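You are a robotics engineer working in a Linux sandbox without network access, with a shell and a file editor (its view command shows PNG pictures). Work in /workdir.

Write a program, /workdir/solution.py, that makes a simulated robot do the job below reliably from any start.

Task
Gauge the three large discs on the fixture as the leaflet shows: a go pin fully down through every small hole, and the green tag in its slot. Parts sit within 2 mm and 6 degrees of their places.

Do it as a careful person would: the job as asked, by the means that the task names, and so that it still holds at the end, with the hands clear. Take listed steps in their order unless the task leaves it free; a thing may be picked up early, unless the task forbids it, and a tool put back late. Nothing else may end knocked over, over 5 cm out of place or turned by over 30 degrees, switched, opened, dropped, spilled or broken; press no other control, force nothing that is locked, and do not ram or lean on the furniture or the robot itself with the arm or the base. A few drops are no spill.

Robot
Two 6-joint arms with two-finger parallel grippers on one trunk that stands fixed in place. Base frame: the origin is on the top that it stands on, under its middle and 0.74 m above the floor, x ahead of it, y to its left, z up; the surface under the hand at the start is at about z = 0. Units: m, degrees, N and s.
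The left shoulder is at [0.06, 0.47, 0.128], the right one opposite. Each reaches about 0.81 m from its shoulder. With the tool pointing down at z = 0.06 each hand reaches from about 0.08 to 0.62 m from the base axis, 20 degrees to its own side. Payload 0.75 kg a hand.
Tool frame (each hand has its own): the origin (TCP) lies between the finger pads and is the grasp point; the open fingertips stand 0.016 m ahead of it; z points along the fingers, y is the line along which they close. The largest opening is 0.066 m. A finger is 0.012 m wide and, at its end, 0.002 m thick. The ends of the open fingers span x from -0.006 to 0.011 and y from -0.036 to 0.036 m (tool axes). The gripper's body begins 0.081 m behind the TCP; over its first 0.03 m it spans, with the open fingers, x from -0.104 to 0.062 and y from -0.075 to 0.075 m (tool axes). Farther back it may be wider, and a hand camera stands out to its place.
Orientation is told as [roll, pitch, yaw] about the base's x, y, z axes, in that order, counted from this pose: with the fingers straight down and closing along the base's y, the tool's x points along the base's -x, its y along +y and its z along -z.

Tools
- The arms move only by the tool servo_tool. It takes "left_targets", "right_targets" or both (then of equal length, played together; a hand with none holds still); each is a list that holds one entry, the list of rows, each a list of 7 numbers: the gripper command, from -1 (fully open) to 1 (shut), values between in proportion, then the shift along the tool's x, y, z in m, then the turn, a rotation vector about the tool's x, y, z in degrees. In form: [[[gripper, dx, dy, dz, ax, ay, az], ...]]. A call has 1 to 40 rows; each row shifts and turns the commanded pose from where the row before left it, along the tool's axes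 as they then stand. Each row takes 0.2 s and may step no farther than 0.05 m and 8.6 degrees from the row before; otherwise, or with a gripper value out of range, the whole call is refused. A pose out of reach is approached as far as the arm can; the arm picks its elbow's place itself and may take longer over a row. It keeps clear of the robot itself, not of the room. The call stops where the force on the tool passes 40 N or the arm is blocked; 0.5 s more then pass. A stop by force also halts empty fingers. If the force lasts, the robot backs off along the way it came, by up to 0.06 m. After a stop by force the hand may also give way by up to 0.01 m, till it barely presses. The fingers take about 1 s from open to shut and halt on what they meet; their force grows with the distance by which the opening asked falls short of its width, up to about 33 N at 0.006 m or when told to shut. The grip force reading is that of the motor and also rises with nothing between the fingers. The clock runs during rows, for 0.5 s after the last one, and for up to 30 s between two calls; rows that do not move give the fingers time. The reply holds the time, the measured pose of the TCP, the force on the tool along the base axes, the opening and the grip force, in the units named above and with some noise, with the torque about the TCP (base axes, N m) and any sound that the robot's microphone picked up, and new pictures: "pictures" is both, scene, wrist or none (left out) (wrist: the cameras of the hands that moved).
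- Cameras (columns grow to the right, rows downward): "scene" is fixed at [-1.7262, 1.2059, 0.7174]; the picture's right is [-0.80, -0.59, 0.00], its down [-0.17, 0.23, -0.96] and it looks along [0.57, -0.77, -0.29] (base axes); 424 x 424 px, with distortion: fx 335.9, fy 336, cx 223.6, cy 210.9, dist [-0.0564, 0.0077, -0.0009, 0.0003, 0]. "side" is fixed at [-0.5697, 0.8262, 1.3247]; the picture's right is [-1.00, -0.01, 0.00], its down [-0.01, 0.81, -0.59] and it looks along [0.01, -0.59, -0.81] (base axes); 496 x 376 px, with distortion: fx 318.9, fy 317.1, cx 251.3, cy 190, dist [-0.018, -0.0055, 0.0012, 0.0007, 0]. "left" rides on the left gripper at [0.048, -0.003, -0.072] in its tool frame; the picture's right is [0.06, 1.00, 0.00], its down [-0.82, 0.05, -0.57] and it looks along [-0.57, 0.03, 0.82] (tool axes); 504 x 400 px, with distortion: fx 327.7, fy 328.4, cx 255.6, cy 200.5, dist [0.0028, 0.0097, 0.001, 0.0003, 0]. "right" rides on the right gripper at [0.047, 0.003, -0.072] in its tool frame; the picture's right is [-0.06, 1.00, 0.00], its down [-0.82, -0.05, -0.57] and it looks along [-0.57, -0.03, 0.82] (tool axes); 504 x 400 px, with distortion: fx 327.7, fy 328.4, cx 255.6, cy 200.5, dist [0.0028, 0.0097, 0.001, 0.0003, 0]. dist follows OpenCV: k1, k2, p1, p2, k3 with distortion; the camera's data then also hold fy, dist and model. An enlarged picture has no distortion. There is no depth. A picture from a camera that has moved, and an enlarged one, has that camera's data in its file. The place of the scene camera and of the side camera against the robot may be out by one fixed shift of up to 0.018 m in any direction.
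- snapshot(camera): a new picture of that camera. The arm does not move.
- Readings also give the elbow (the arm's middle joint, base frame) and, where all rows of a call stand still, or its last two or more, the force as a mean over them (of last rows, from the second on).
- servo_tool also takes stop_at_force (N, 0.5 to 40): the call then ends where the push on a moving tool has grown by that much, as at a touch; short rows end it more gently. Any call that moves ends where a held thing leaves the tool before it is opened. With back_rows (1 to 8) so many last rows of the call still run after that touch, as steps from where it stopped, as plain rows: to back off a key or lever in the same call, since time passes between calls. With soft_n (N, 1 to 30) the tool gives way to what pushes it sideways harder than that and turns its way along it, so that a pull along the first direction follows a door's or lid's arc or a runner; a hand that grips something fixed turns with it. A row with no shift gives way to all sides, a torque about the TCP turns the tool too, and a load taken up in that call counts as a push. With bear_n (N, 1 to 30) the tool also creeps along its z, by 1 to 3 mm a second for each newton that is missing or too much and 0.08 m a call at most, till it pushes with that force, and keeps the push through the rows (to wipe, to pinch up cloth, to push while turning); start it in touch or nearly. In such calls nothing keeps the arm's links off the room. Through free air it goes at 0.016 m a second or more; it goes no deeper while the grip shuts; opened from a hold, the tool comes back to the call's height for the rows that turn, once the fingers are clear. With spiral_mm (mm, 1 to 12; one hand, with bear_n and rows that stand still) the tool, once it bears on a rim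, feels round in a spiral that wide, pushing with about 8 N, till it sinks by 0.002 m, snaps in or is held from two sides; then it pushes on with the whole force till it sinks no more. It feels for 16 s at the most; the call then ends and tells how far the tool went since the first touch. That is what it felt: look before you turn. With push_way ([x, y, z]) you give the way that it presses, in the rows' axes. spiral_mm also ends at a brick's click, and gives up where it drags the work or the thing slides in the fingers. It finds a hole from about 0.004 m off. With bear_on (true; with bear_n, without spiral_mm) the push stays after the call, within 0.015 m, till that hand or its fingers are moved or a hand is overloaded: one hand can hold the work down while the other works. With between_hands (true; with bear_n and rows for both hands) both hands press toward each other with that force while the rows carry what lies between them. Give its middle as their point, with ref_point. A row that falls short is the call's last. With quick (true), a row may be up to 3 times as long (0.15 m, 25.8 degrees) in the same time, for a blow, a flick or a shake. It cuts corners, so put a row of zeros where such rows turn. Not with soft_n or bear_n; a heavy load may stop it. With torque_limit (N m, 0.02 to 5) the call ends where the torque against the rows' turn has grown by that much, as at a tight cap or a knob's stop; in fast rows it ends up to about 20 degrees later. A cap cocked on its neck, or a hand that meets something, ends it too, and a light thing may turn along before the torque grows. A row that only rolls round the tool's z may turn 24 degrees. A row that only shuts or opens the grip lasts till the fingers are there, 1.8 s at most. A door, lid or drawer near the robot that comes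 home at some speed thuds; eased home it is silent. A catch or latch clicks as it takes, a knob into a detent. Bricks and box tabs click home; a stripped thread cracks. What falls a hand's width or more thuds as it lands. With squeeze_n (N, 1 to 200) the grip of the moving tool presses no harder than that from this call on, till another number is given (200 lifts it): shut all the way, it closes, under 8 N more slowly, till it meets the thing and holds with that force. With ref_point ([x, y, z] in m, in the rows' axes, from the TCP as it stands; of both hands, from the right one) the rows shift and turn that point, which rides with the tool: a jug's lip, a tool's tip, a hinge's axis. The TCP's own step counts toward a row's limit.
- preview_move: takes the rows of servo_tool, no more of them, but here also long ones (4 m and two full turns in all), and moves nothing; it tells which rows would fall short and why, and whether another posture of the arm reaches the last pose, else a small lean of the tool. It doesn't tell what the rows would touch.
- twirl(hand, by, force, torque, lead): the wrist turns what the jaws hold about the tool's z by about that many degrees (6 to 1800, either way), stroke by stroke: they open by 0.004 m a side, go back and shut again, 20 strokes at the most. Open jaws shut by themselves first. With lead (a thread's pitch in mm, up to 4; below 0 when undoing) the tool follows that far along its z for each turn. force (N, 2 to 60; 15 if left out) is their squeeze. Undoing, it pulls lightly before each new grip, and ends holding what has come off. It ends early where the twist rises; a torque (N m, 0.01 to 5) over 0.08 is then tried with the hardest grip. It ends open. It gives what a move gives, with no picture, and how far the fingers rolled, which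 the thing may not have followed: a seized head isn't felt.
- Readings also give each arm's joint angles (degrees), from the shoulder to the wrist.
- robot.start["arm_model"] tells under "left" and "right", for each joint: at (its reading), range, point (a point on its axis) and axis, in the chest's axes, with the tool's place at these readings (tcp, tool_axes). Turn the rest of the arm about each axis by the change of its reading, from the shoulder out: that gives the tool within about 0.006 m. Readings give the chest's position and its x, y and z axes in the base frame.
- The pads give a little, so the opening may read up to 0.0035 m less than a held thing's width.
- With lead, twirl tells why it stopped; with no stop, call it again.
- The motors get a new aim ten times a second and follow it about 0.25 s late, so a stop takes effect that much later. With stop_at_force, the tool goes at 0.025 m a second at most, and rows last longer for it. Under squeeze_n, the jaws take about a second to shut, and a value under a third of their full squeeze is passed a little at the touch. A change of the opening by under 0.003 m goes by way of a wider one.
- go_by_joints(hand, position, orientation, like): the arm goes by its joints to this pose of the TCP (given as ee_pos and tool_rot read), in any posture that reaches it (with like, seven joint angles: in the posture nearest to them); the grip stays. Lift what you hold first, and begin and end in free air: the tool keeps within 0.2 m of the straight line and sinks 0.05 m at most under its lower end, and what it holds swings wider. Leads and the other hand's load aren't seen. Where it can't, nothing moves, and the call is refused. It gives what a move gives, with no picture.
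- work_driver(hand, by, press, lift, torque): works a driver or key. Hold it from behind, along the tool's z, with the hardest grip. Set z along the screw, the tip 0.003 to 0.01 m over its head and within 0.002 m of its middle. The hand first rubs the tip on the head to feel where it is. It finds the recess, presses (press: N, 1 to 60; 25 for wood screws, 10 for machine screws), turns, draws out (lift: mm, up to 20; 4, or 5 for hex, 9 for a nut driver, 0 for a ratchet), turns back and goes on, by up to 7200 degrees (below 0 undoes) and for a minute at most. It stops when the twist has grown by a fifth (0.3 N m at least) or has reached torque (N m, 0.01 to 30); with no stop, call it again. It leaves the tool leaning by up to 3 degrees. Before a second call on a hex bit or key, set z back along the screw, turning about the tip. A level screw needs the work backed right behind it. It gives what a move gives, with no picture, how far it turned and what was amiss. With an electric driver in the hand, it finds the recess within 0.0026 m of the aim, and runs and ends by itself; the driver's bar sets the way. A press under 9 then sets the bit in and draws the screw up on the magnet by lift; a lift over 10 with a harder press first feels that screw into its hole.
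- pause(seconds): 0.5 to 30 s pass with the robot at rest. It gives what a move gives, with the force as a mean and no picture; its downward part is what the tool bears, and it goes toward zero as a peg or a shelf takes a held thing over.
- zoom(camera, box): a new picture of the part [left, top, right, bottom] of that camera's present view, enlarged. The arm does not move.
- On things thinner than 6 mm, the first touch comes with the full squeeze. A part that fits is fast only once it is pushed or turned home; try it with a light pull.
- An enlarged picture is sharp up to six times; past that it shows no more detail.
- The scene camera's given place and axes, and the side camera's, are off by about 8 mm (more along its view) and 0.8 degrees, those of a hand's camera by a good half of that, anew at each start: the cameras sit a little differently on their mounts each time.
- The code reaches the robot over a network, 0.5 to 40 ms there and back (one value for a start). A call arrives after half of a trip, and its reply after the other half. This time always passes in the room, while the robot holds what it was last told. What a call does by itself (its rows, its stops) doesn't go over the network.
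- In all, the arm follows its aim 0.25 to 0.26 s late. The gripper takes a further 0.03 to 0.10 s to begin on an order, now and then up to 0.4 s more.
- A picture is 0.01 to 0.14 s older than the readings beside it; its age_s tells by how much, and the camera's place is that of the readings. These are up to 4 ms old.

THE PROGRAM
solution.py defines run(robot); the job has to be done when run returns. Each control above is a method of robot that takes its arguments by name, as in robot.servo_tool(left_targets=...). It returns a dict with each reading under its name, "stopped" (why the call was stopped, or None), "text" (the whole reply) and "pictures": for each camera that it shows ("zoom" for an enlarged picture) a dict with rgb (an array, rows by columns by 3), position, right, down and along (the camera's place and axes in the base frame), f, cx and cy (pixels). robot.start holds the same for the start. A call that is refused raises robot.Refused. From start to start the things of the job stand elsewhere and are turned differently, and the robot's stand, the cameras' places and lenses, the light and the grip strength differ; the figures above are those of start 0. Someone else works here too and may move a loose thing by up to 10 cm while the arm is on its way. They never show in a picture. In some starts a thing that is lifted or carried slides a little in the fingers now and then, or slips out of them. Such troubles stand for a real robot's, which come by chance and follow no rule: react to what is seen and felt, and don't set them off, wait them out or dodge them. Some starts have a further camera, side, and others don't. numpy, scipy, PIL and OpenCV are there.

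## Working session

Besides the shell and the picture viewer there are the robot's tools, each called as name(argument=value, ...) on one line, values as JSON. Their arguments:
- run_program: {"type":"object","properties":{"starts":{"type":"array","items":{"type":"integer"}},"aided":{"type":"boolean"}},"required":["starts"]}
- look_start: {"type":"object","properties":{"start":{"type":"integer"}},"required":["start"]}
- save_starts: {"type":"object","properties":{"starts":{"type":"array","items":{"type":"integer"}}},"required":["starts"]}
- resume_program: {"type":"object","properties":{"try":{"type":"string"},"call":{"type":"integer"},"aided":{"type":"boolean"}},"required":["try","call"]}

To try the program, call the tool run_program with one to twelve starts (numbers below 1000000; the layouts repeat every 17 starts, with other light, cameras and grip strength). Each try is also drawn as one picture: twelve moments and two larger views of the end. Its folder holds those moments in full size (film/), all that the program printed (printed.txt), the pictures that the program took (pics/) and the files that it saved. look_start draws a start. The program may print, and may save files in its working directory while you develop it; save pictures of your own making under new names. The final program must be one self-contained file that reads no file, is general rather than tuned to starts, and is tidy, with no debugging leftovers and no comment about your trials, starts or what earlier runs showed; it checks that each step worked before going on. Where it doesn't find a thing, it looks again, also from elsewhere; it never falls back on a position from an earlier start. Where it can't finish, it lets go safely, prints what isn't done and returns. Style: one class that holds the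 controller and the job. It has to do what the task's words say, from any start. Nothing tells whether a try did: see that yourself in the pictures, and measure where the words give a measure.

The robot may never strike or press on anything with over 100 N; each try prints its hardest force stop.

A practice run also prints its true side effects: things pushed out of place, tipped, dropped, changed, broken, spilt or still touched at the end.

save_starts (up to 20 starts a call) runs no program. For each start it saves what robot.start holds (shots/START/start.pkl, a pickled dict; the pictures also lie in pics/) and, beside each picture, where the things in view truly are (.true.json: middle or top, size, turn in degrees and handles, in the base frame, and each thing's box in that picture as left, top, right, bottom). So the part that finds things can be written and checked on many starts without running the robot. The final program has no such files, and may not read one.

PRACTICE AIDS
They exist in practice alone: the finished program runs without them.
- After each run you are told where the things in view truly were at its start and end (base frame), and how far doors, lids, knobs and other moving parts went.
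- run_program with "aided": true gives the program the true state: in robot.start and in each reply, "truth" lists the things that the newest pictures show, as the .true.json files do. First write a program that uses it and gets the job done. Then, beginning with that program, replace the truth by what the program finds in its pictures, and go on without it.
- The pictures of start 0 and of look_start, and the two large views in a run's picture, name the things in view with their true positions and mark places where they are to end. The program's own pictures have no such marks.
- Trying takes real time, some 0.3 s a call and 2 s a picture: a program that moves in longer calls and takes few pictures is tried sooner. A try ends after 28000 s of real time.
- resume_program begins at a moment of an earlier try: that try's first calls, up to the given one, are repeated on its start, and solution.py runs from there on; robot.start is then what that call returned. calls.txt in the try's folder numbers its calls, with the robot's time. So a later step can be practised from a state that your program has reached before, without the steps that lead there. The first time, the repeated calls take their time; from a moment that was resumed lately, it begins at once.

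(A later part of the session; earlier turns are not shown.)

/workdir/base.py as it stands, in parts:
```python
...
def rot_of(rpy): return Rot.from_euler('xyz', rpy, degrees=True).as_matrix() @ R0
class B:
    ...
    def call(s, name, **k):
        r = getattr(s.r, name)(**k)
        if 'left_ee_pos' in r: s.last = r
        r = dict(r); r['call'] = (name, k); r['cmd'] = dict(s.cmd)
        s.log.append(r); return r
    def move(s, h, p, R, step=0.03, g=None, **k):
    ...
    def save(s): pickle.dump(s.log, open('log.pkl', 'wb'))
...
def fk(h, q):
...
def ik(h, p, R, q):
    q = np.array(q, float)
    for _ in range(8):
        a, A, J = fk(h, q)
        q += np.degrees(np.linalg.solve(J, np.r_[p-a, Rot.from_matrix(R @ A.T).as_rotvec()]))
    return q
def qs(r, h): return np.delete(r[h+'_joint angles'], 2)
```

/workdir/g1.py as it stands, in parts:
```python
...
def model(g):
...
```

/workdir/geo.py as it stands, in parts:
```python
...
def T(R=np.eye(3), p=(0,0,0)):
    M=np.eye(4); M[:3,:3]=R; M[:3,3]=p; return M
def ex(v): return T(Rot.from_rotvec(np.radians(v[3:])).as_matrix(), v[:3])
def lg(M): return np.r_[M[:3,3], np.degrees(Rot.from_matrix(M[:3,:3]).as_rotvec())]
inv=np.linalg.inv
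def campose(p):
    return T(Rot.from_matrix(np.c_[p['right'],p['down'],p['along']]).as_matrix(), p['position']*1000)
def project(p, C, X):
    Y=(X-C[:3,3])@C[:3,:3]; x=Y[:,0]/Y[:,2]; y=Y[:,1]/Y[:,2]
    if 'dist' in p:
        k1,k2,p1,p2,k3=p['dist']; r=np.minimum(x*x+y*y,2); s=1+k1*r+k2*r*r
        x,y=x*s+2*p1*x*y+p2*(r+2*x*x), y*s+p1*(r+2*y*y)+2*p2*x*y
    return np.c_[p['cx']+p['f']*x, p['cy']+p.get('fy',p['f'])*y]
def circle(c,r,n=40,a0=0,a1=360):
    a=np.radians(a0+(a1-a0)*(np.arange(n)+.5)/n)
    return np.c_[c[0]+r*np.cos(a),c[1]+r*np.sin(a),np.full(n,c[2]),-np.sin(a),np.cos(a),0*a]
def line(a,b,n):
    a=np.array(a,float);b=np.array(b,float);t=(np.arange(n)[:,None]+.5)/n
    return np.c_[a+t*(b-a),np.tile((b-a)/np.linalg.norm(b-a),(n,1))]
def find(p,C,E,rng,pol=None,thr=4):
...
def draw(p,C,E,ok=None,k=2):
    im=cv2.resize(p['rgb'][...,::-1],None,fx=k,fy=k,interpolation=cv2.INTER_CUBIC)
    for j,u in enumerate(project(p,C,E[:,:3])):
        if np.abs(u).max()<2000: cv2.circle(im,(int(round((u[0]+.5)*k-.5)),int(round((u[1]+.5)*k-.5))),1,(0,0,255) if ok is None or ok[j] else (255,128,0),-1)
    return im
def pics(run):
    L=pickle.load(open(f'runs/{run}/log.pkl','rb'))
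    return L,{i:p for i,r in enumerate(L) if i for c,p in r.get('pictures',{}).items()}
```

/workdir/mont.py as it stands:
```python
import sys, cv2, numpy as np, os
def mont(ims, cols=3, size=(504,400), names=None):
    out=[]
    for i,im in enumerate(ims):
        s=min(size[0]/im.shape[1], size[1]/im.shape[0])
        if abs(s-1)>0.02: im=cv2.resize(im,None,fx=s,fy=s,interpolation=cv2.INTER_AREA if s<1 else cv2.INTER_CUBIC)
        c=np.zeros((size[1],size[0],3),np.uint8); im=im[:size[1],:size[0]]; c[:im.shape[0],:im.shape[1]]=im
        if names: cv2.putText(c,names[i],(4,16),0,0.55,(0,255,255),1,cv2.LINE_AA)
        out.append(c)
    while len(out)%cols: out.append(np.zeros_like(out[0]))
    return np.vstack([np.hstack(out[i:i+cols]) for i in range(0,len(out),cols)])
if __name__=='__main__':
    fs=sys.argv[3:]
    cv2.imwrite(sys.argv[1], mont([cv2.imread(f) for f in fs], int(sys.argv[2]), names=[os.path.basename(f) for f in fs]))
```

run_program(starts=[5], aided=true)

```text
start 5: the program ran to its end; ended at 65 s after 78 calls; force stops 0; side effects: none; picture: runs/004_start5/film.png
truly, at the start (base frame, m): gauged tag middle [0.294, 0.259, 0.041], turned -83.0 degrees; large flange disc middle [0.21, 0.328, 0.027], turned -31.0 degrees; go pin middle [0.303, -0.257, 0.03], turned -99.0 degrees; go pin middle [0.297, -0.292, 0.03], turned -99.0 degrees; large flange disc middle [0.219, 0.248, 0.027], turned 32.0 degrees; go pin middle [0.338, -0.263, 0.03], turned -99.0 degrees; go pin middle [0.332, -0.298, 0.03], turned -99.0 degrees; go pin middle [0.327, -0.334, 0.03], turned -99.0 degrees; large flange disc middle [0.284, 0.337, 0.027], turned -75.0 degrees; go pin middle [0.374, -0.269, 0.03], turned -99.0 degrees;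 go pin middle [0.368, -0.304, 0.03], turned -99.0 degrees; go pin middle [0.362, -0.34, 0.03], turned -99.0 degrees; pin rack middle [0.332, -0.298, 0.009], turned -99.0 degrees; gauge fixture middle [0.308, -0.01, 0.02], turned -90.0 degrees; leaflet middle [0.566, 0.0, 0.133], turned -99.0 degrees; disc stand middle [0.249, 0.292, 0.016], turned -83.0 degrees
truly, at the end (base frame, m): gauged tag middle [0.294, 0.259, 0.041], turned -83.0 degrees; large flange disc middle [0.21, 0.328, 0.027], turned -31.0 degrees; go pin middle [0.303, -0.257, 0.03], turned -99.0 degrees; large flange disc middle [0.219, 0.248, 0.027], turned 32.0 degrees; large flange disc middle [0.284, 0.337, 0.027], turned -75.0 degrees; go pin middle [0.374, -0.269, 0.03], turned -99.0 degrees; gauge fixture middle [0.308, -0.01, 0.02], turned -90.0 degrees; disc stand middle [0.249, 0.292, 0.016], turned -83.0 degrees; pin rack middle [0.332, -0.298, 0.009], turned -99.0 degrees; leaflet middle [0.566, 0.0, 0.133], turned -99.0 degrees; thumb nut middle [0.378, 0.605, 0.008], turned -90.0 degrees; gearbox cover middle [0.283, 0.635, 0.008], turned -86.0 degrees
g [-2.2  1.2 -0. ] F [0.7, 0.7, -6.0] [59.6, 28.1, 0.0, 80.3, 1.2, 75.6, 60.2] None 53.6
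right to [ 0.2936 -0.0623  0.0878] err mm [ -1.8  -4.8 -16.9] deg [-2.2  1.2 -0. ] F [2.4, 3.1, -3.4] [59.6, 28.1, 0.0, 80.2, 1.2, 75.6, 60.2] None 54.3
right to [ 0.2936 -0.0623  0.0868] err mm [ -1.8  -4.8 -15.7] deg [-2.2  1.2 -0. ] F [3.1, 4.7, -2.2] [59.6, 28.1, 0.0, 80.2, 1.2, 75.6, 60.2] None 55.0
right to [ 0.2936 -0.0623  0.0858] err mm [ -1.7  -4.8 -14.6] deg [-2.1  1.2 -0. ] F [3.4, 4.6, -1.8] [59.6, 28.1, 0.0, 80.2, 1.2, 75.6, 60.2] None 55.7
right to [ 0.2936 -0.0623  0.0848] err mm [ -1.2  -4.  -13.6] deg [-1.9  1.  -0. ] F [1.9, 2.8, -0.9] [59.6, 28.1, 0.0, 80.2, 1.2, 75.3, 60.2] None 56.4
right to [ 0.2936 -0.0623  0.0838] err mm [ -0.9  -3.2 -12.5] deg [-1.7  0.9  0.1] F [3.4, 6.7, -0.1] [59.6, 28.1, 0.0, 80.2, 1.2, 75.1, 60.2] None 57.1
right to [ 0.2936 -0.0623  0.0828] err mm [ -0.6  -2.7 -11.5] deg [-1.5  0.8  0. ] F [3.5, 6.4, 0.2] [59.6, 28.0, 0.0, 80.2, 1.2, 74.9, 60.2] None 57.9
right to [ 0.2936 -0.0623  0.0818] err mm [ -0.3  -2.6 -10.6] deg [-1.5  0.8  0. ] F [3.0, 5.0, 0.2] [59.6, 28.0, 0.0, 80.3, 1.2, 74.8, 60.2] None 58.6
right to [ 0.2936 -0.0623  0.0808] err mm [-0.2 -2.3 -9.6] deg [-1.4  0.8  0. ] F [2.6, 3.9, -0.1] [59.6, 28.0, 0.0, 80.3, 1.2, 74.7, 60.2] None 59.3
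right to [ 0.2936 -0.0623  0.0798] err mm [-0.2 -2.2 -8.6] deg [-1.4  0.7  0. ] F [2.3, 2.7, 1.0] [59.6, 28.0, 0.0, 80.3, 1.2, 74.7, 60.2] None 60.0
right to [ 0.2936 -0.0623  0.0788] err mm [-0.1 -1.9 -7.8] deg [-1.2  0.7  0. ] F [1.8, 4.6, 1.5] [59.6, 28.0, 0.0, 80.3, 1.2, 74.6, 60.2] None 60.7
right to [ 0.2936 -0.0623  0.0778] err mm [-0.1 -1.7 -7.4] deg [-1.2  0.6  0. ] F [3.9, 5.3, 2.4] [59.6, 28.0, 0.0, 80.5, 1.2, 74.3, 60.2] None 61.4
right to [ 0.2936 -0.0623  0.0768] err mm [-0.  -1.6 -6.5] deg [-1.1  0.6  0. ] F [3.7, 5.1, 1.7] [59.6, 28.0, 0.0, 80.5, 1.2, 74.2, 60.2] None 62.1
right to [ 0.2936 -0.0623  0.0758] err mm [-0.  -1.5 -5.9] deg [-1.1  0.6  0. ] F [2.7, 3.9, 1.4] [59.6, 28.0, 0.0, 80.6, 1.2, 74.1, 60.2] None 62.8
right to [ 0.2936 -0.0623  0.0748] err mm [-0.1 -1.4 -5.2] deg [-1.   0.6  0. ] F [2.9, 3.1, 2.1] [59.6, 28.0, 0.0, 80.6, 1.2, 74.0, 60.2] None 63.5
right to [ 0.2936 -0.0623  0.0738] err mm [-0.  -1.6 -5.1] deg [-1.   0.5  0. ] F [2.1, 3.5, 2.1] [59.6, 28.0, 0.0, 80.8, 1.2, 73.8, 60.2] None 64.3
right to [ 0.2936 -0.0623  0.0728] err mm [-0.3 -2.  -5.5] deg [-1.   0.5  0. ] F [2.6, 3.9, 3.5] [59.6, 28.0, 0.0, 81.0, 1.2, 73.5, 60.2] None 65.0
```

```bash
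cd /workdir; cat >> geo.py <<'EOF'
from base import fk, ik, qs, rot_of
def fixmodel():
    E=[]
    def add(e,pol): E.append(np.c_[e,np.full(len(e),pol)])
    for y in (110,30,-50):
        add(circle([0,y,31.7],20.75,60),1); add(circle([0,y,40.1],4.24,20),0)
        for a in np.radians([0,120,240]): add(circle([15.74*np.cos(a),y+15.74*np.sin(a),31.7],2.8,20),-1)
    for c,w,l,m,pol in (([0,0,16.4],42,150,1,0),([10,-113,33.7],1.55,25.6,0,-1),([10,-113,33.7],9,31,3,0)):
        c=np.array(c)
        for a,b,n in (((-w+m,-l),(w-m,-l),w/2),((w,-l+m),(w,l-m),l/2),((w-m,l),(-w+m,l),w/2),((-w,l-m),(-w,-l+m),l/2)): add(line(c+[*a,0],c+[*b,0],int(n)+1),pol)
    return np.vstack(E)
def fit(p,C,E,rngs=(8,5,3,2,2)):
    for rng in rngs:
        u,n,ok=find(p,C,E,rng,E[:,6],3)
        s=least_squares(lambda v:((project(p,C@ex(v),E[ok,:3])-u[ok])*n[ok]).sum(1),np.zeros(6),loss='cauchy',f_scale=rng/5,max_nfev=10)
        C=C@ex(s.x)
    return C,np.median(np.abs(s.fun))
EOF
cat > g2.py <<'EOF'
from geo import *
import matplotlib; matplotlib.use('Agg'); import matplotlib.pyplot as plt
EOF
python3 g2.py; grep -v "^right to" runs/004_start5/printed.txt | grep -v "^left_\|^chest" | head -30;  cat > g2.py <<'EOF'
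from geo import *
np.set_printoptions(precision=2, linewidth=250)
L,P=pics('004_start5'); h='right'; F=T(p=(308,-10,0)); E=fixmodel()
tool=lambda r:T(rot_of(r[h+'_tool_rot']),np.array(r[h+'_ee_pos'])*1000)
M=ex(np.mean([lg(inv(tool(L[i]))@campose(P[i])) for i in P],0))
D=T(p=(300,-55,89))@ex([0,0,0,1.3,.5,.3])@T(p=(-305,60,-80)); q0=None; D0=None
for i,r in enumerate(L):
    if i<3 or i>54: continue
    Tm=campose(P[i])@inv(M) if i in P else tool(r)
    q=ik(h,Tm[:3,3]/1000,Tm[:3,:3],qs(r,h)); qc=ik(h,*r['cmd'][h],q)
    if q0 is None: q0=qc
    tau=fk(h,q)[2].T@np.r_[r[h+'_force'],r[h+'_ft_torque']]
    s=''
    if i in P:
        C,e=fit(P[i],inv(F)@D@campose(P[i]),E); D=F@C@inv(campose(P[i]))
        s=np.r_[(D@Tm-Tm)[:3,3],lg(D)[3:]]
    print(i,qc-q0,q-q0,tau,s)
EOF
python3 g2.py
```

```text
left to [0.3  0.25 0.2 ] err mm [ 0.6 -1.8 -1. ] deg [-0.1  0.3  0.1] F [6.8, -6.3, 3.2] [42.5, -5.7, 0.0, 102.1, 0.3, 83.7, 42.6] None 1.8
time: 4.5
right_ee_pos: [0.3055, -0.0621, 0.0771]
right_tool_rot: [-0.5, 0.2, -0.1]
right_force: [0.2, -0.4, 3.4]
right_ft_torque: [-0.21, 0.13, 0.03]
right_gripper_width: 0.0659
right_gripper_force: 0.1
right_joint angles: [59.0, 27.6, 0.0, 79.8, -0.1, 73.2, 59.0]
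right_elbow: [0.1591, -0.3059, 0.3661]
time: 10.4
right_ee_pos: [0.3051, -0.0624, 0.0755]
right_tool_rot: [-0.7, 0.3, 0.0]
right_force: [-0.9, -1.2, 1.8]
right_mean force: [-0.4, -1.25, 2.43]
right_ft_torque: [-0.12, 0.1, 0.01]
right_gripper_width: 0.0659
right_gripper_force: 0.1
right_joint angles: [59.0, 27.8, 0.0, 79.8, -0.1, 73.2, 59.0]
right_elbow: [0.1591, -0.3049, 0.366]
3 [0. 0. 0. 0. 0. 0.] [-0.15  1.31  2.38 -0.09 -3.16 -0.02] [-0.15 -1.36 -0.65 -0.08  0.3  -0.03] 
4 [ 0.    1.07  2.19 -0.   -3.26  0.  ] [-0.12  1.4   2.43 -0.14 -3.21 -0.08] [-0.24 -1.3  -0.84 -0.13  0.1  -0.04] 
5 [ 0.    1.07  2.19 -0.   -3.26  0.  ] [-0.09  1.45  2.42 -0.2  -3.17 -0.04] [-0.2  -1.09 -0.07 -0.09  0.58 -0.02] 
6 [ 0.    1.07  2.19 -0.   -3.26  0.  ] [-0.12  1.46  2.44 -0.11 -3.15 -0.09] [ 0.08 -0.62  0.08  0.05  0.46 -0.01] 
7 [ 0.07  1.    2.29  0.15 -3.11  0.15] [-0.09  1.5   2.46  0.12 -3.18 -0.  ] [-0.23 -0.77 -0.04 -0.2   0.22 -0.03] [-4.87  5.37  9.01  1.56  0.16  0.57]
8 [ 0.14  0.93  2.39  0.3  -2.96  0.3 ] [-0.11  1.45  2.7   0.13 -3.21 -0.01] [ 0.05 -1.34 -1.82 -0.09 -0.73 -0.01] [-4.93  5.68  8.91  1.55  0.15  0.59]
9 [ 0.21  0.86  2.49  0.45 -2.81  0.45] [ 0.05  1.47  2.68  0.41 -3.19 -0.01] [ 0.02 -0.92 -1.42 -0.12 -0.83 -0.07] [-4.85  5.56  8.96  1.58  0.2   0.58]
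10 [ 0.28  0.79  2.59  0.6  -2.66  0.6 ] [ 0.32  1.5   2.88  0.4  -3.18  0.74] [-0.08 -0.64 -1.45  0.08 -0.91  0.01] [-4.83  5.52  9.07  1.55  0.3   0.53]
11 [ 0.35  0.72  2.69  0.75 -2.51  0.75] [ 0.31  1.51  2.97  0.69 -2.95  0.73] [ 0.08 -0.7  -1.9  -0.11 -1.28 -0.02] [-5.06  5.62  9.22  1.51  0.18  0.42]
12 [ 0.42  0.65  2.79  0.9  -2.36  0.9 ] [ 0.32  1.49  3.    0.7  -2.54  0.75] [-0.08 -0.16 -0.44 -0.01 -0.44 -0.  ] [-4.73  5.69  9.06  1.53  0.3   0.48]
13 [ 0.49  0.58  2.89  1.05 -2.21  1.05] [ 0.32  1.49  3.04  1.   -2.28  0.78] [-0.26  0.03 -0.56 -0.19 -0.62 -0.  ] [-4.89  5.8   9.19  1.53  0.31  0.47]
14 [ 0.56  0.51  2.99  1.2  -2.06  1.2 ] [ 0.35  1.51  3.18  1.02 -2.24  0.79] [-0.47 -0.73 -2.15 -0.26 -1.33 -0.03] [-4.64  5.71  9.21  1.54  0.33  0.47]
15 [ 0.49  0.58  2.89  1.05 -2.21  1.05] [ 0.36  1.52  3.19  1.02 -2.24  0.79] [-0.31 -0.21 -0.7  -0.17 -0.54  0.03] [-4.66  5.61  9.12  1.52  0.32  0.45]
16 [ 0.42  0.65  2.79  0.9  -2.36  0.9 ] [ 0.37  1.51  3.21  0.96 -2.36  0.79] [-0.29 -0.65 -2.   -0.04 -1.03 -0.02] [-4.65  5.61  9.21  1.51  0.35  0.47]
17 [ 0.35  0.72  2.69  0.75 -2.51  0.75] [ 0.36  1.49  3.23  0.95 -2.36  0.78] [-0.06  0.94  2.69  0.06  1.56  0.07] [-4.63  5.7   9.25  1.54  0.35  0.47]
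18 [ 0.28  0.79  2.59  0.6  -2.66  0.6 ] [ 0.29  1.48  3.21  0.87 -2.36  0.78] [0.22 0.45 1.4  0.18 0.95 0.05] [-4.83  5.89  9.13  1.5   0.31  0.46]
19 [ 0.21  0.86  2.49  0.45 -2.81  0.45] [ 0.19  1.52  3.13  0.66 -2.89  0.34] [0.27 0.38 1.2  0.24 0.95 0.03] [-5.12  5.67  9.07  1.51  0.28  0.45]
20 [ 0.14  0.93  2.39  0.3  -2.96  0.3 ] [ 0.19  1.51  3.14  0.66 -2.91  0.35] [0.64 0.55 1.9  0.35 1.37 0.02] [-5.01  5.71  9.02  1.52  0.26  0.48]
21 [ 0.07  1.    2.29  0.15 -3.11  0.15] [ 0.05  1.53  2.98  0.35 -2.93  0.23] [-0.05  0.25  2.58  0.04  1.91 -0.01] [-5.38  5.72  9.08  1.58  0.4   0.49]
22 [ 0.    1.07  2.19  0.   -3.26  0.  ] [ 0.07  1.57  2.83  0.05 -2.93  0.28] [-0.13  0.73  3.05  0.07  2.07  0.04] [-4.74  5.69  8.94  1.53  0.25  0.52]
23 [-0.07  1.14  2.09 -0.15 -3.41 -0.15] [ 0.07  1.61  2.71 -0.07 -3.03 -0.09] [0.05 0.6  2.92 0.21 2.12 0.12] [-5.01  5.41  8.75  1.56  0.21  0.58]
24 [-0.14  1.21  1.99 -0.3  -3.56 -0.3 ] [-0.05  1.6   2.73 -0.16 -3.25 -0.14] [0.05 0.04 2.4  0.16 2.02 0.05] [-4.96  5.53  8.95  1.58  0.21  0.58]
25 [-0.21  1.28  1.89 -0.45 -3.71 -0.45] [-0.19  1.66  2.6  -0.21 -3.37 -0.3 ] [0.1  0.61 2.11 0.12 1.53 0.02] [-5.07  5.37  8.97  1.52  0.2   0.56]
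26 [-0.28  1.35  1.79 -0.6  -3.86 -0.6 ] [-0.18  1.64  2.6  -0.33 -3.65 -0.65] [-0.16  0.15  2.39  0.04  1.95  0.01] [-5.05  5.31  8.88  1.51  0.17  0.59]
27 [-0.35  1.42  1.69 -0.75 -4.01 -0.75] [-0.32  1.97  2.22 -0.34 -3.7  -0.68] [-0.27  0.6   3.22  0.04  2.31  0.07] [-5.4   5.19  8.91  1.57  0.16  0.63]
28 [-0.42  1.49  1.59 -0.9  -4.16 -0.9 ] [-0.34  1.98  2.22 -0.9  -3.78 -0.69] [-0.29  0.3   2.86  0.    2.22  0.04] [-5.19  5.27  8.94  1.56  0.16  0.62]
29 [-0.49  1.56  1.49 -1.05 -4.31 -1.05] [-0.37  2.22  1.74 -0.94 -3.75 -0.84] [-0.19  0.47  2.72  0.08  2.    0.06] [-5.5   5.19  8.8   1.54  0.2   0.62]
30 [-0.56  1.63  1.39 -1.2  -4.46 -1.2 ] [-0.33  2.2   1.79 -1.03 -4.12 -0.8 ] [ 0.28 -0.36  0.34  0.22  0.61  0.06] [-5.1   5.15  8.92  1.54  0.23  0.61]
31 [-0.63  1.7   1.29 -1.35 -4.61 -1.35] [-0.46  2.23  1.76 -1.08 -4.4  -1.3 ] [-0.02 -0.26  0.16  0.1   0.39  0.05] [-5.57  5.19  8.96  1.53  0.18  0.6 ]
32 [-0.7   1.77  1.19 -1.5  -4.76 -1.5 ] [-0.66  2.2   1.81 -1.08 -4.43 -1.49] [-0.52  0.27  2.01 -0.08  1.48  0.05] [-5.26  5.22  8.93  1.52  0.16  0.61]
33 [-0.63  1.7   1.29 -1.35 -4.61 -1.35] [-0.67  2.2   1.82 -1.08 -4.52 -1.49] [ 0.03 -0.55 -0.81  0.07 -0.2   0.03] [-5.25  5.26  9.01  1.51  0.17  0.61]
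34 [-0.56  1.63  1.39 -1.2  -4.46 -1.2 ] [-0.67  2.2   1.83 -1.09 -4.52 -1.47] [-0.07 -0.91 -1.26  0.05 -0.51  0.03] [-5.22  5.25  9.01  1.52  0.23  0.61]
35 [-0.49  1.56  1.49 -1.05 -4.31 -1.05] [-0.64  2.21  1.93 -1.1  -4.49 -1.43] [ 0.02 -0.99 -2.39  0.05 -1.38 -0.  ] [-5.12  5.15  8.82  1.53  0.21  0.6 ]
36 [-0.42  1.49  1.59 -0.9  -4.16 -0.9 ] [-0.52  2.25  1.98 -1.11 -4.51 -0.83] [-0.56 -1.04 -2.13 -0.14 -1.16  0.  ] [-5.31  5.14  9.07  1.53  0.18  0.59]
37 [-0.35  1.42  1.69 -0.75 -4.01 -0.75] [-0.52  2.23  1.97 -0.76 -3.91 -0.81] [ 0.21  0.19  0.42 -0.04  0.11 -0.08] [-5.21  5.2   8.79  1.51  0.14  0.6 ]
38 [-0.28  1.35  1.79 -0.6  -3.86 -0.6 ] [-0.46  2.24  1.96 -0.76 -3.9  -0.82] [-0.2  -0.33 -0.95 -0.15 -0.63 -0.05] [-5.17  5.09  8.78  1.54  0.13  0.59]
39 [-0.21  1.28  1.89 -0.45 -3.71 -0.45] [-0.36  2.19  2.17 -0.54 -3.94 -0.49] [-0.24 -1.32 -2.6  -0.21 -1.3  -0.04] [-5.07  5.3   8.78  1.55  0.05  0.67]
40 [-0.14  1.21  1.99 -0.3  -3.56 -0.3 ] [-0.35  2.19  2.4  -0.38 -3.96 -0.42] [ 0.55 -0.1  -0.74  0.08 -0.67 -0.05] [-4.9   5.4   8.95  1.56  0.06  0.61]
41 [-0.07  1.14  2.09 -0.15 -3.41 -0.15] [-0.23  2.21  2.72 -0.27 -3.88 -0.39] [-0.16 -0.32 -2.6  -0.19 -1.74 -0.05] [-4.68  5.26  9.08  1.54  0.13  0.53]
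42 [ 0.    1.07  2.19  0.   -3.26  0.  ] [-0.21  2.21  2.72 -0.03 -3.42 -0.07] [-0.08  1.68  1.74 -0.13  0.4  -0.02] [-4.86  5.38  8.91  1.53  0.15  0.53]
43 [ 0.07  1.    2.29  0.15 -3.11  0.15] [-0.14  2.19  2.72 -0.04 -3.42  0.05] [-0.11 -0.7  -2.09 -0.17 -1.3  -0.06] [-5.05  5.48  8.88  1.56  0.19  0.56]
44 [ 0.14  0.93  2.39  0.3  -2.96  0.3 ] [-0.09  2.16  2.81  0.17 -3.14  0.11] [-0.05  0.63 -0.32 -0.14 -0.7  -0.02] [-4.9   5.57  8.92  1.52  0.2   0.5 ]
45 [ 0.21  0.86  2.49  0.45 -2.81  0.45] [ 0.13  2.15  2.83  0.17 -3.12  0.21] [-0.21 -0.32 -2.96 -0.24 -2.17 -0.07] [-4.69  5.48  8.93  1.5   0.3   0.49]
46 [ 0.28  0.79  2.59  0.6  -2.66  0.6 ] [ 0.14  2.15  2.86  0.4  -2.82  0.48] [-0.02  0.27 -1.3  -0.11 -1.31 -0.06] [-4.88  5.69  9.    1.5   0.24  0.47]
47 [ 0.35  0.72  2.69  0.75 -2.51  0.75] [ 0.25  2.12  2.88  0.4  -2.78  0.67] [ 0.18  0.01 -2.65 -0.04 -2.11 -0.07] [-4.73  5.64  8.81  1.51  0.3   0.48]
48 [ 0.42  0.65  2.79  0.9  -2.36  0.9 ] [ 0.35  2.11  3.16  0.61 -2.61  0.77] [ 0.22  0.03 -1.69  0.01 -1.49 -0.01] [-4.46  5.74  9.07  1.5   0.33  0.42]
49 [ 0.49  0.58  2.89  1.05 -2.21  1.05] [ 0.42  2.08  3.19  0.66 -2.58  0.92] [ 0.13  0.41 -1.58 -0.02 -1.56 -0.06] [-4.64  5.94  9.05  1.51  0.33  0.53]
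50 [ 0.56  0.51  2.99  1.2  -2.06  1.2 ] [ 0.43  2.11  3.23  1.08 -1.99  1.12] [ 0.33  1.19  0.23  0.04 -0.57 -0.02] [-4.47  6.28  8.73  1.31  0.18  0.09]
51 [ 0.56  0.51  2.99  1.2  -2.06  1.2 ] [ 0.45  2.08  3.13  1.13 -1.84  1.16] [-0.19  0.95 -0.48 -0.2  -0.91 -0.04] 
52 [ 0.56  0.51  2.99  1.2  -2.06  1.2 ] [ 0.45  2.07  3.12  1.13 -1.82  1.16] [-0.27  0.7  -0.23 -0.24 -0.61 -0.04] 
53 [ 0.56  0.51  2.99  1.2  -2.06  1.2 ] [ 0.45  2.06  3.11  1.13 -1.81  1.16] [-0.33  0.24 -0.36 -0.22 -0.48 -0.02] 
54 [ 0.56  0.51  2.99  1.2  -2.06  1.2 ] [ 0.44  2.01  3.19  1.18 -1.91  1.14] [-0.12  0.95 -0.22 -0.17 -0.72 -0.06] Traceback (most recent call last):
  File "/workdir/g2.py", line 2, in <module>
    import matplotlib; matplotlib.use('Agg'); import matplotlib.pyplot as plt
    ^^^^^^^^^^^^^^^^^
ModuleNotFoundError: No module named 'matplotlib'
```

```bash
cd /workdir; cat >> geo.py <<'EOF'
def bundle(P, ids, C0, g0, pts, lab, model, sig=None, show=(), pair=True):
    names=list(g0); g=np.array([g0[k] for k in names],float); N=len(g); sg=np.array([(sig or {}).get(k,10) for k in names])
    G=lambda x:dict(zip(names,x[:N])); Cj=lambda x,j:C0[j]@ex(x[N+6*j:][:6])
    def res(x):
        D=pts(G(x)); r=[(x[:N]-g)/sg]
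        for j,i in enumerate(ids):
            r.append(x[N+6*j:][:6]/[10,10,10,4,4,4])
            r.append((project(P[i],Cj(x,j),np.array([D[k] for k in lab[i]],float))-np.array(list(lab[i].values()))).ravel())
        return np.concatenate(r)
    s=least_squares(res,np.r_[g,np.zeros(6*len(ids))]); x=s.x
    print({k:round(float(v),2) for k,v in G(x).items()},s.cost)
    for rng in (6,4,3,2,2):
        E=model(G(x)); M=[]
        for j,i in enumerate(ids):
            for ii in ((i,i-1) if pair else (i,)): M.append((j,ii,*find(P[ii],Cj(x,j),E,rng,E[:,6],2)))
        def res2(x):
            E=model(G(x)); r=[(x[:N]-g)/sg/10]*100
            for j,i,u,n,ok in M: r.append(((project(P[i],Cj(x,j),E[ok,:3])-u[ok])*n[ok]).sum(1))
            return np.concatenate(r)
        s=least_squares(res2,x,loss='cauchy',f_scale=rng/5,max_nfev=12); x=s.x
    print({k:round(float(v),2) for k,v in G(x).items()},np.median(np.abs(s.fun)))
    return [Cj(x,j) for j in range(len(ids))],[draw(P[i],Cj(x,j),model(G(x)),ok) for j,i,u,n,ok in M if i in show]
def rect(c,w,l,m=0):
    c=np.array(c,float)
    return np.vstack([line(c+[*a,0],c+[*b,0],int(n)+1) for a,b,n in (((-w+m,-l),(w-m,-l),w/2),((w,-l+m),(w,l-m),l/2),((w-m,l),(-w+m,l),w/2),((-w,l-m),(-w,-l+m),l/2))])
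def pol(e,p): return np.c_[e,np.full(len(e),p)]
EOF
cat > g3.py <<'EOF'
from geo import *
L,P=pics('003_start5')
g0=dict(zd=28.6,zp=10,rb=15.75,R=22,rh=3,rc=8.7,ri=6.4,zi=26.5,rs=4.25,zs=31,a1=-80,a2=-10,a3=-70,x0=-72.5,x1=72.5,y0=-75,y1=75,tx=40,ty=-38,tz=69,tw=1.2,bz=26,bw=9,bl=31,d1x=40,d2y=-40)
def pts(G):
    D={}
    for k,c in zip('123',((G['d1x'],40),(-35,40),(-35,G['d2y']))):
        D['S'+k]=[*c,G['zs']]
        for nm,a in zip('ABC',np.radians(G['a'+k]+np.array([0,120,240]))): D[nm+k]=[c[0]+G['rb']*np.cos(a),c[1]+G['rb']*np.sin(a),G['zd']]
    D['pf+']=[G['x1'],G['y1'],G['zp']]; D['t-']=[G['tx'],G['ty']-25,G['tz']]; D['t+']=[G['tx'],G['ty']+25,G['tz']]
    D['b-']=[G['tx']-1.5,G['ty']-25.5,G['bz']]; D['b+']=[G['tx']-1.5,G['ty']+25.5,G['bz']]
    return D
g0.update(a1=160,a2=80,a3=150)
lab={16:{'A1':(362,230),'B1':(305,291),'C1':(384,309),'S1':(352,277),'pf+':(441,349),'A2':(365,42),'C2':(292,87),'S2':(317,40),'A3':(86,32),'B3':(12,82),'C3':(94,122),'S3':(62,76),'t-':(3,342),'t+':(191,311)},
18:{'A1':(199,93),'B1':(97,208),'C1':(246,242),'S1':(181,179),'pf+':(370,329)},
20:{'A1':(230,78),'B1':(130,196),'C1':(275,219),'S1':(212,172),'pf+':(383,239)},
22:{'A1':(292,44),'B1':(164,148),'C1':(323,166),'S1':(261,136),'pf+':(438,132)},
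25:{'t-':(95,254),'t+':(363,206),'b-':(108,130),'b+':(331,87),'B1':(507,82)}}
ids=list(lab); S=ex([249,292,0,0,0,7])
C,ims=bundle(P,ids,[inv(S)@campose(P[i])@ex([0,0,6,-3.3,0,6]) for i in ids],g0,pts,lab,lambda G:np.vstack(
 [pol(circle([*pts(G)['S'+k][:2],z],r,n),p) for k in '123' for z,r,n,p in((G['zd'],G['R'],60,0),(G['zd'],G['rc'],30,-1),(G['zs'],G['rs'],20,0),(G['zi'],G['ri'],20,0))]+
 [pol(circle(pts(G)[a+k],G['rh'],20),-1) for k in '123' for a in 'ABC']+
 [pol(rect([(G['x0']+G['x1'])/2,(G['y0']+G['y1'])/2,G['zp']],72,75,2)*1,0)+0*0 if 0 else pol(np.vstack([line([G[a],G[b],G['zp']],[G[c],G[d],G['zp']],40) for a,b,c,d in (('x0','y0','x1','y0'),('x1','y0','x1','y1'),('x1','y1','x0','y1'),('x0','y1','x0','y0'))]),1),
  pol(rect([G['tx'],G['ty'],G['bz']],9,31,3),0), pol(line([G['tx']+G['tw'],G['ty']-24,G['tz']],[G['tx']+G['tw'],G['ty']+24,G['tz']],20),0),pol(line([G['tx']-G['tw'],G['ty']-24,G['tz']],[G['tx']-G['tw'],G['ty']+24,G['tz']],20),0)]),
 sig=dict(zd=.01,d1x=.01,d2y=.01),show=(15,22))
for c,i in zip(C,ids):
    D=S@c@inv(campose(P[i])); t=np.r_[np.array(L[i-1]['left_ee_pos'])*1000,1]; print(i,(D@t-t)[:3],lg(D)[3:],L[i-1]['left_joint angles'])
cv2.imwrite('my/a.png',mont(ims,2,(900,720)))
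EOF
python3 g3.py
```

```text
{'zd': 28.6, 'zp': 9.26, 'rb': 15.73, 'R': 22.0, 'rh': 3.0, 'rc': 8.7, 'ri': 6.4, 'zi': 26.5, 'rs': 4.25, 'zs': 30.76, 'a1': 157.93, 'a2': 82.09, 'a3': 144.96, 'x0': -72.5, 'x1': 72.38, 'y0': -75.0, 'y1': 74.5, 'tx': 40.35, 'ty': -38.26, 'tz': 66.05, 'tw': 1.2, 'bz': 22.73, 'bw': 9.0, 'bl': 31.0, 'd1x': 40.0, 'd2y': -40.0} 5.532791767356013
{'zd': 28.6, 'zp': 8.74, 'rb': 15.72, 'R': 21.55, 'rh': 3.04, 'rc': 8.92, 'ri': 6.28, 'zi': 26.11, 'rs': 4.25, 'zs': 30.63, 'a1': 158.04, 'a2': 82.06, 'a3': 145.01, 'x0': -72.69, 'x1': 72.44, 'y0': -75.0, 'y1': 74.88, 'tx': 39.99, 'ty': -38.22, 'tz': 68.33, 'tw': 1.19, 'bz': 21.72, 'bw': 9.0, 'bl': 31.0, 'd1x': 40.0, 'd2y': -40.0} 0.04278283559982982
16 [ 4.447  5.298 -3.281] [ 3.31  -0.725 -5.334] [29.3, 4.9, 0.0, 102.7, 15.0, 98.5, 27.9]
18 [ 2.857  5.372 -1.546] [ 3.305  0.151 -6.017] [20.6, 11.0, 0.0, 107.7, 11.0, 88.9, 17.3]
20 [ 5.23   3.728 -1.168] [ 4.468 -0.528 -6.408] [30.9, -9.1, 0.0, 132.4, 1.3, 56.9, 29.9]
22 [ 9.304 -3.139  3.121] [ 5.379 -1.985 -5.656] [50.1, -20.3, 0.0, 151.5, -40.5, 35.5, 81.7]
25 [7.994 2.129 0.094] [ 4.795 -1.823 -5.906] [48.1, -9.9, 0.0, 125.1, -8.0, 58.2, 51.8]
```

View /workdir/my/a.png

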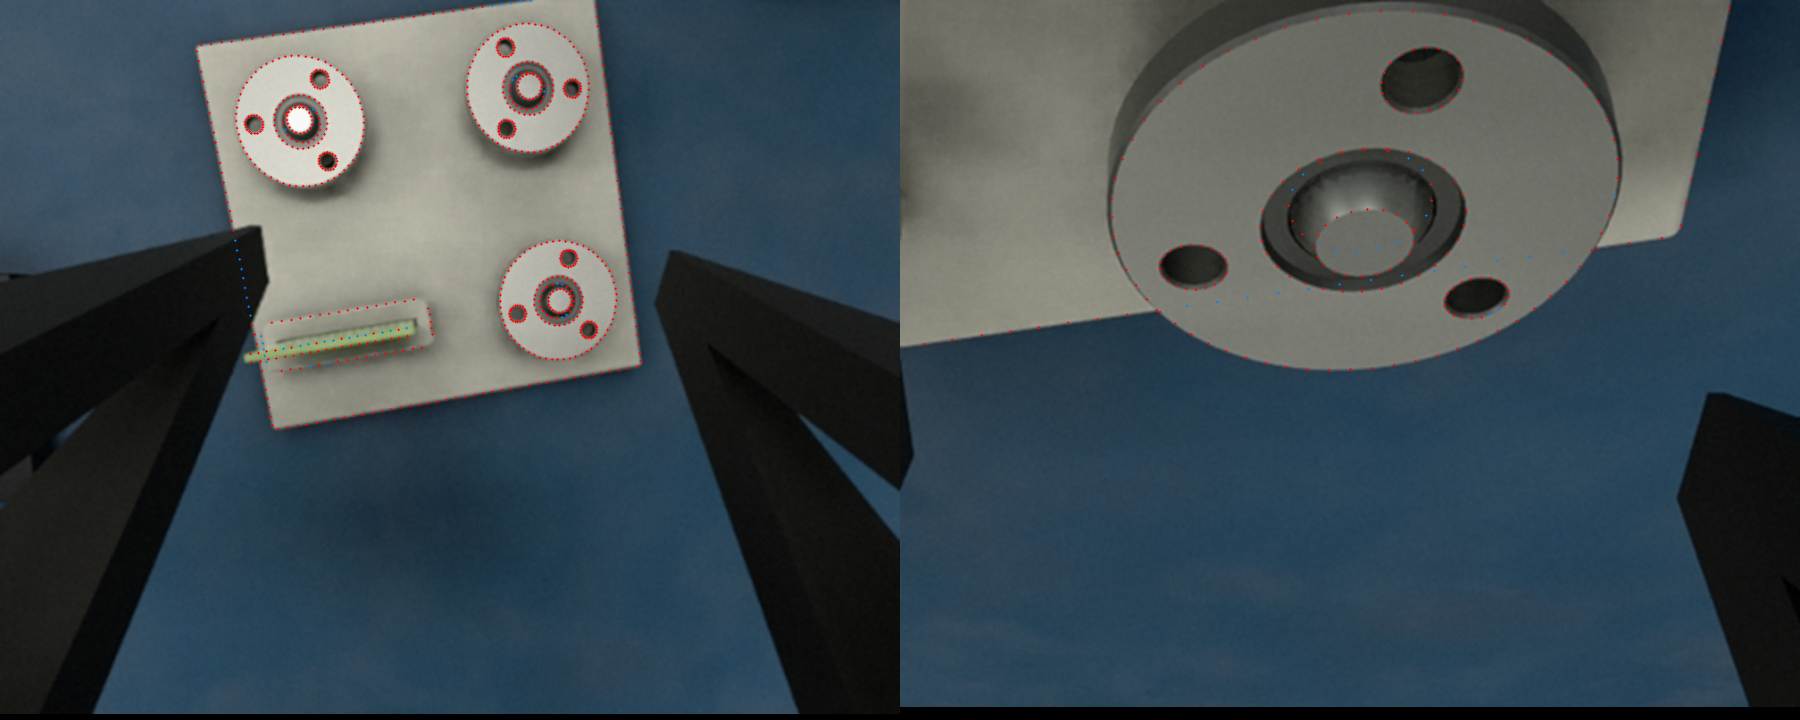

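```bash
cd /workdir; cat >> base.py <<'EOF'
def proj(p, X):
    d = np.array(X) - p['position']
    return np.array([p['cx'] + p['f']*(d@p['right'])/(d@p['along']), p['cy'] + p['f']*(d@p['down'])/(d@p['along'])])
def zat(b, h, c, k):
    w, hh = 252/k, 200/k
    x = np.clip(c[0], w, 504-w); y = np.clip(c[1], hh, 400-hh)
    return b.call('zoom', camera=h, box=[int(x-w), int(y-hh), int(x+w), int(y+hh)])
def view(b, h, p, rpy, X=None, ks=()):
    r = b.move(h, p, rot_of(rpy), pictures='wrist')
    for k in ks: zat(b, h, proj(r['pictures'][h], X), k)
EOF
cat base.py > solution.py; cat >> solution.py <<'EOF'
def run(robot):
    b = B(robot)
    try:
        b.move('right', [0.30, -0.35, 0.22], rot_of([0, 0, 0]))
        b.move('left', [0.36, 0.02, 0.20], rot_of([0, -20, 0]))
        for g in (-1, -0.4, 0.2, 0.65, 1):
            b.move('left', *b.cmd['left'], g=g); b.move('left', *b.cmd['left'], pictures='wrist')
            zat(b, 'left', (255, 170), 2)
        b.move('left', [0.30, 0.15, 0.25], rot_of([0, -45, -90]), g=-1)
        b.move('right', [0.30, -0.10, 0.20], rot_of([0, 0, 0]), g=0.4)
        b.call('snapshot', camera='left')
        b.move('right', [0.30, -0.10, 0.20], rot_of([0, 0, 90]))
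        b.call('snapshot', camera='left')
        for p, rpy in (([0.30, -0.05, 0.1], [0, -30, 90]), ([0.30, 0.0, 0.09], [0, -35, 90]), ([0.308, -0.06, 0.09], [0, -20, 70]), ([0.308, -0.1, 0.12], [15, 0, 130]), ([0.28, -0.1, 0.12], [-10, -10, -30]),
                       ([0.33, -0.30, 0.13], [0, 20, 0]), ([0.29, -0.29, 0.09], [0, -30, 0]), ([0.33, -0.335, 0.09], [0, -30, 80]), ([0.33, -0.30, 0.09], [0, -20, 60]),([0.30, -0.30, 0.11], [0, 0, -40])):
            view(b, 'right', p, rpy, [p[0], p[1], 0.04], [2] if p[1] < -0.2 else [])
    finally:
        b.save()
EOF
```

```text
(no output)
```

run_program(starts=[5])

```text
start 5: the program ran to its end; ended at 43 s after 37 calls; force stops 0; side effects: none; picture: runs/005_start5/film.png
truly, at the start (base frame, m): gauged tag middle [0.294, 0.259, 0.041], turned -83.0 degrees; large flange disc middle [0.21, 0.328, 0.027], turned -31.0 degrees; go pin middle [0.303, -0.257, 0.03], turned -99.0 degrees; go pin middle [0.297, -0.292, 0.03], turned -99.0 degrees; large flange disc middle [0.219, 0.248, 0.027], turned 32.0 degrees; go pin middle [0.338, -0.263, 0.03], turned -99.0 degrees; go pin middle [0.332, -0.298, 0.03], turned -99.0 degrees; go pin middle [0.327, -0.334, 0.03], turned -99.0 degrees; large flange disc middle [0.284, 0.337, 0.027], turned -75.0 degrees; go pin middle [0.374, -0.269, 0.03], turned -99.0 degrees; go pin middle [0.368, -0.304, 0.03], turned -99.0 degrees; go pin middle [0.362, -0.34, 0.03], turned -99.0 degrees; pin rack middle [0.332, -0.298, 0.009], turned -99.0 degrees; gauge fixture middle [0.308, -0.01, 0.02], turned -90.0 degrees; leaflet middle [0.566, 0.0, 0.133], turned -99.0 degrees; disc stand middle [0.249, 0.292, 0.016], turned -83.0 degrees
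truly, at the end (base frame, m): gauged tag middle [0.294, 0.259, 0.041], turned -83.0 degrees; large flange disc middle [0.21, 0.328, 0.027], turned -31.0 degrees; go pin middle [0.303, -0.257, 0.03], turned -99.0 degrees; go pin middle [0.297, -0.292, 0.03], turned -99.0 degrees; go pin middle [0.291, -0.328, 0.03], turned -99.0 degrees; large flange disc middle [0.219, 0.248, 0.027], turned 32.0 degrees; go pin middle [0.338, -0.263, 0.03], turned -99.0 degrees; go pin middle [0.332, -0.298, 0.03], turned -99.0 degrees; go pin middle [0.327, -0.334, 0.03], turned -99.0 degrees; large flange disc middle [0.284, 0.337, 0.027], turned -75.0 degrees; go pin middle [0.374, -0.269, 0.03], turned -99.0 degrees; go pin middle [0.368, -0.304, 0.03], turned -99.0 degrees; go pin middle [0.362, -0.34, 0.03], turned -99.0 degrees; pin rack middle [0.332, -0.298, 0.009], turned -99.0 degrees; disc stand middle [0.249, 0.292, 0.016], turned -83.0 degrees; gauge fixture middle [0.308, -0.01, 0.02], turned -90.0 degrees
, 87.5, 62.3] None 7.4
left to [0.36 0.02 0.2 ] err mm [-1.9  0.5  1.7] deg [-0.2 -0.   0. ] F [-7.9, 15.2, -5.3] [62.9, 31.3, 0.0, 51.8, -17.6, 87.5, 62.3] None 8.3
left to [0.36 0.02 0.2 ] err mm [-1.9  0.5  1.8] deg [-0.2 -0.   0. ] F [-7.4, 13.5, -6.0] [62.9, 31.3, 0.0, 51.8, -17.6, 87.5, 62.3] None 9.1
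left to [0.36 0.02 0.2 ] err mm [-1.7  0.5  1.8] deg [-0.1 -0.   0.2] F [-4.2, 8.7, -3.7] [62.9, 31.3, 0.0, 51.8, -17.7, 87.5, 62.3] None 10.0
left to [0.36 0.02 0.2 ] err mm [-1.7  0.5  1.8] deg [-0.1 -0.   0.2] F [-3.1, 7.4, -2.8] [62.9, 31.3, 0.0, 51.7, -17.7, 87.6, 62.3] None 10.7
left to [0.3  0.15 0.25] err mm [ 2.8 -0.8 -2.4] deg [-0.1 -0.1  0.3] F [7.0, -6.0, 1.7] [36.6, -10.3, 0.0, 109.0, 41.7, 58.2, -68.5] None 14.0
right to [ 0.3 -0.1  0.2] err mm [-0.5 -1.8 -0.5] deg [ 0.1 -0.2  0.3] F [-5.2, -7.2, -4.1] [57.0, 15.7, 0.0, 74.5, -0.1, 89.6, 56.7] None 16.4
right to [ 0.3 -0.1  0.2] err mm [ 0.  -0.6  0.6] deg [-0.1  0.  -0.4] F [-5.3, -7.2, -4.1] [57.0, 16.2, 0.0, 73.6, -0.1, 90.3, -32.6] None 19.5
right to [ 0.3  -0.05  0.1 ] err mm [ 0.2 -0.2  2.7] deg [-0.5 -0.3  0.2] F [1.6, 2.6, 1.7] [53.3, 13.9, 0.0, 101.5, 25.2, 43.0, -52.3] None 21.0
right to [0.3  0.   0.09] err mm [-0.6 -4.9 -1.4] deg [-0.5  0.   0. ] F [-4.8, -7.2, 1.3] [55.8, 20.0, 0.0, 97.0, 31.3, 37.7, -55.1] None 21.9
right to [ 0.308 -0.06   0.09 ] err mm [ 2.4 -0.1 -5.3] deg [-0.4  0.  -0. ] F [5.6, 8.0, -2.4] [56.8, 16.5, 0.0, 98.3, 5.9, 46.3, -16.6] None 23.2
right to [ 0.308 -0.1    0.12 ] err mm [-0.1 -1.   0. ] deg [ 0.2 -0.1 -0.5] F [-5.7, -9.4, -2.6] [54.4, 29.0, 0.0, 70.2, 3.8, 95.1, -75.4] None 25.8
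right to [ 0.28 -0.1   0.12] err mm [ 0.5 -0.5  1.1] deg [ 0.1 -0.2  0.2] F [-4.2, -8.2, -1.6] [63.5, 23.0, 0.0, 79.6, -9.3, 87.8, 95.3] None 31.1
right to [ 0.33 -0.3   0.13] err mm [2.4 1.4 0.3] deg [-0.1  0.  -0.3] F [1.6, 2.0, -1.9] [26.7, 7.5, 0.0, 101.9, 8.9, 88.6, 25.3] None 33.0
right to [ 0.29 -0.29  0.09] err mm [ 0.6  1.9 -0.1] deg [ 0.   0.5 -0.6] F [4.1, 5.7, -0.8] [54.2, -15.3, 0.0, 139.7, -35.8, 43.5, 78.5] None 35.2
right to [ 0.33  -0.335  0.09 ] err mm [-2.8  1.9 -0.3] deg [ 0.5 -0.  -0.2] F [-5.7, 0.6, -1.2] [8.5, -10.1, 0.0, 135.0, 38.0, 51.2, -94.6] None 38.1
right to [ 0.33 -0.3   0.09] err mm [-4.3 -0.3 -1.9] deg [ 0.3  0.6 -0.1] F [-3.0, -1.9, -1.1] [25.2, -10.7, 0.0, 132.5, 17.3, 43.3, -45.8] None 39.5
right to [ 0.3  -0.3   0.11] err mm [-2.  -0.6  0.3] deg [ 0.2 -0.3  0.5] F [-5.6, -4.3, -1.7] [35.4, -8.0, 0.0, 122.3, 0.0, 65.4, 74.9] None 43.0
```

```bash
cd /workdir; python3 -c "
from geo import *
L,P=pics('005_start5')
print([(i,L[i].get('left_gripper_width')) for i in P])
g=lambda im:(255*(im/255.)**.55).astype(np.uint8)[...,::-1].copy()
ids=[4,10,13,11,14,17,20,22,24,30,32,34]
cv2.imwrite('my/a.png',mont([g(P[i]['rgb']) for i in ids],4,names=[str(i) for i in ids]))
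"
```

```text
[(4, 0.0659), (5, None), (7, 0.0461), (8, None), (10, 0.0259), (11, None), (13, 0.012), (14, None), (16, 0.0), (17, None), (20, None), (22, None), (23, 0.0656), (24, 0.0656), (25, 0.0656), (26, 0.0656), (27, 0.0656), (28, 0.0656), (29, None), (30, 0.0656), (31, None), (32, 0.0656), (33, None), (34, 0.0656), (35, None), (36, 0.0656), (37, None)]
```

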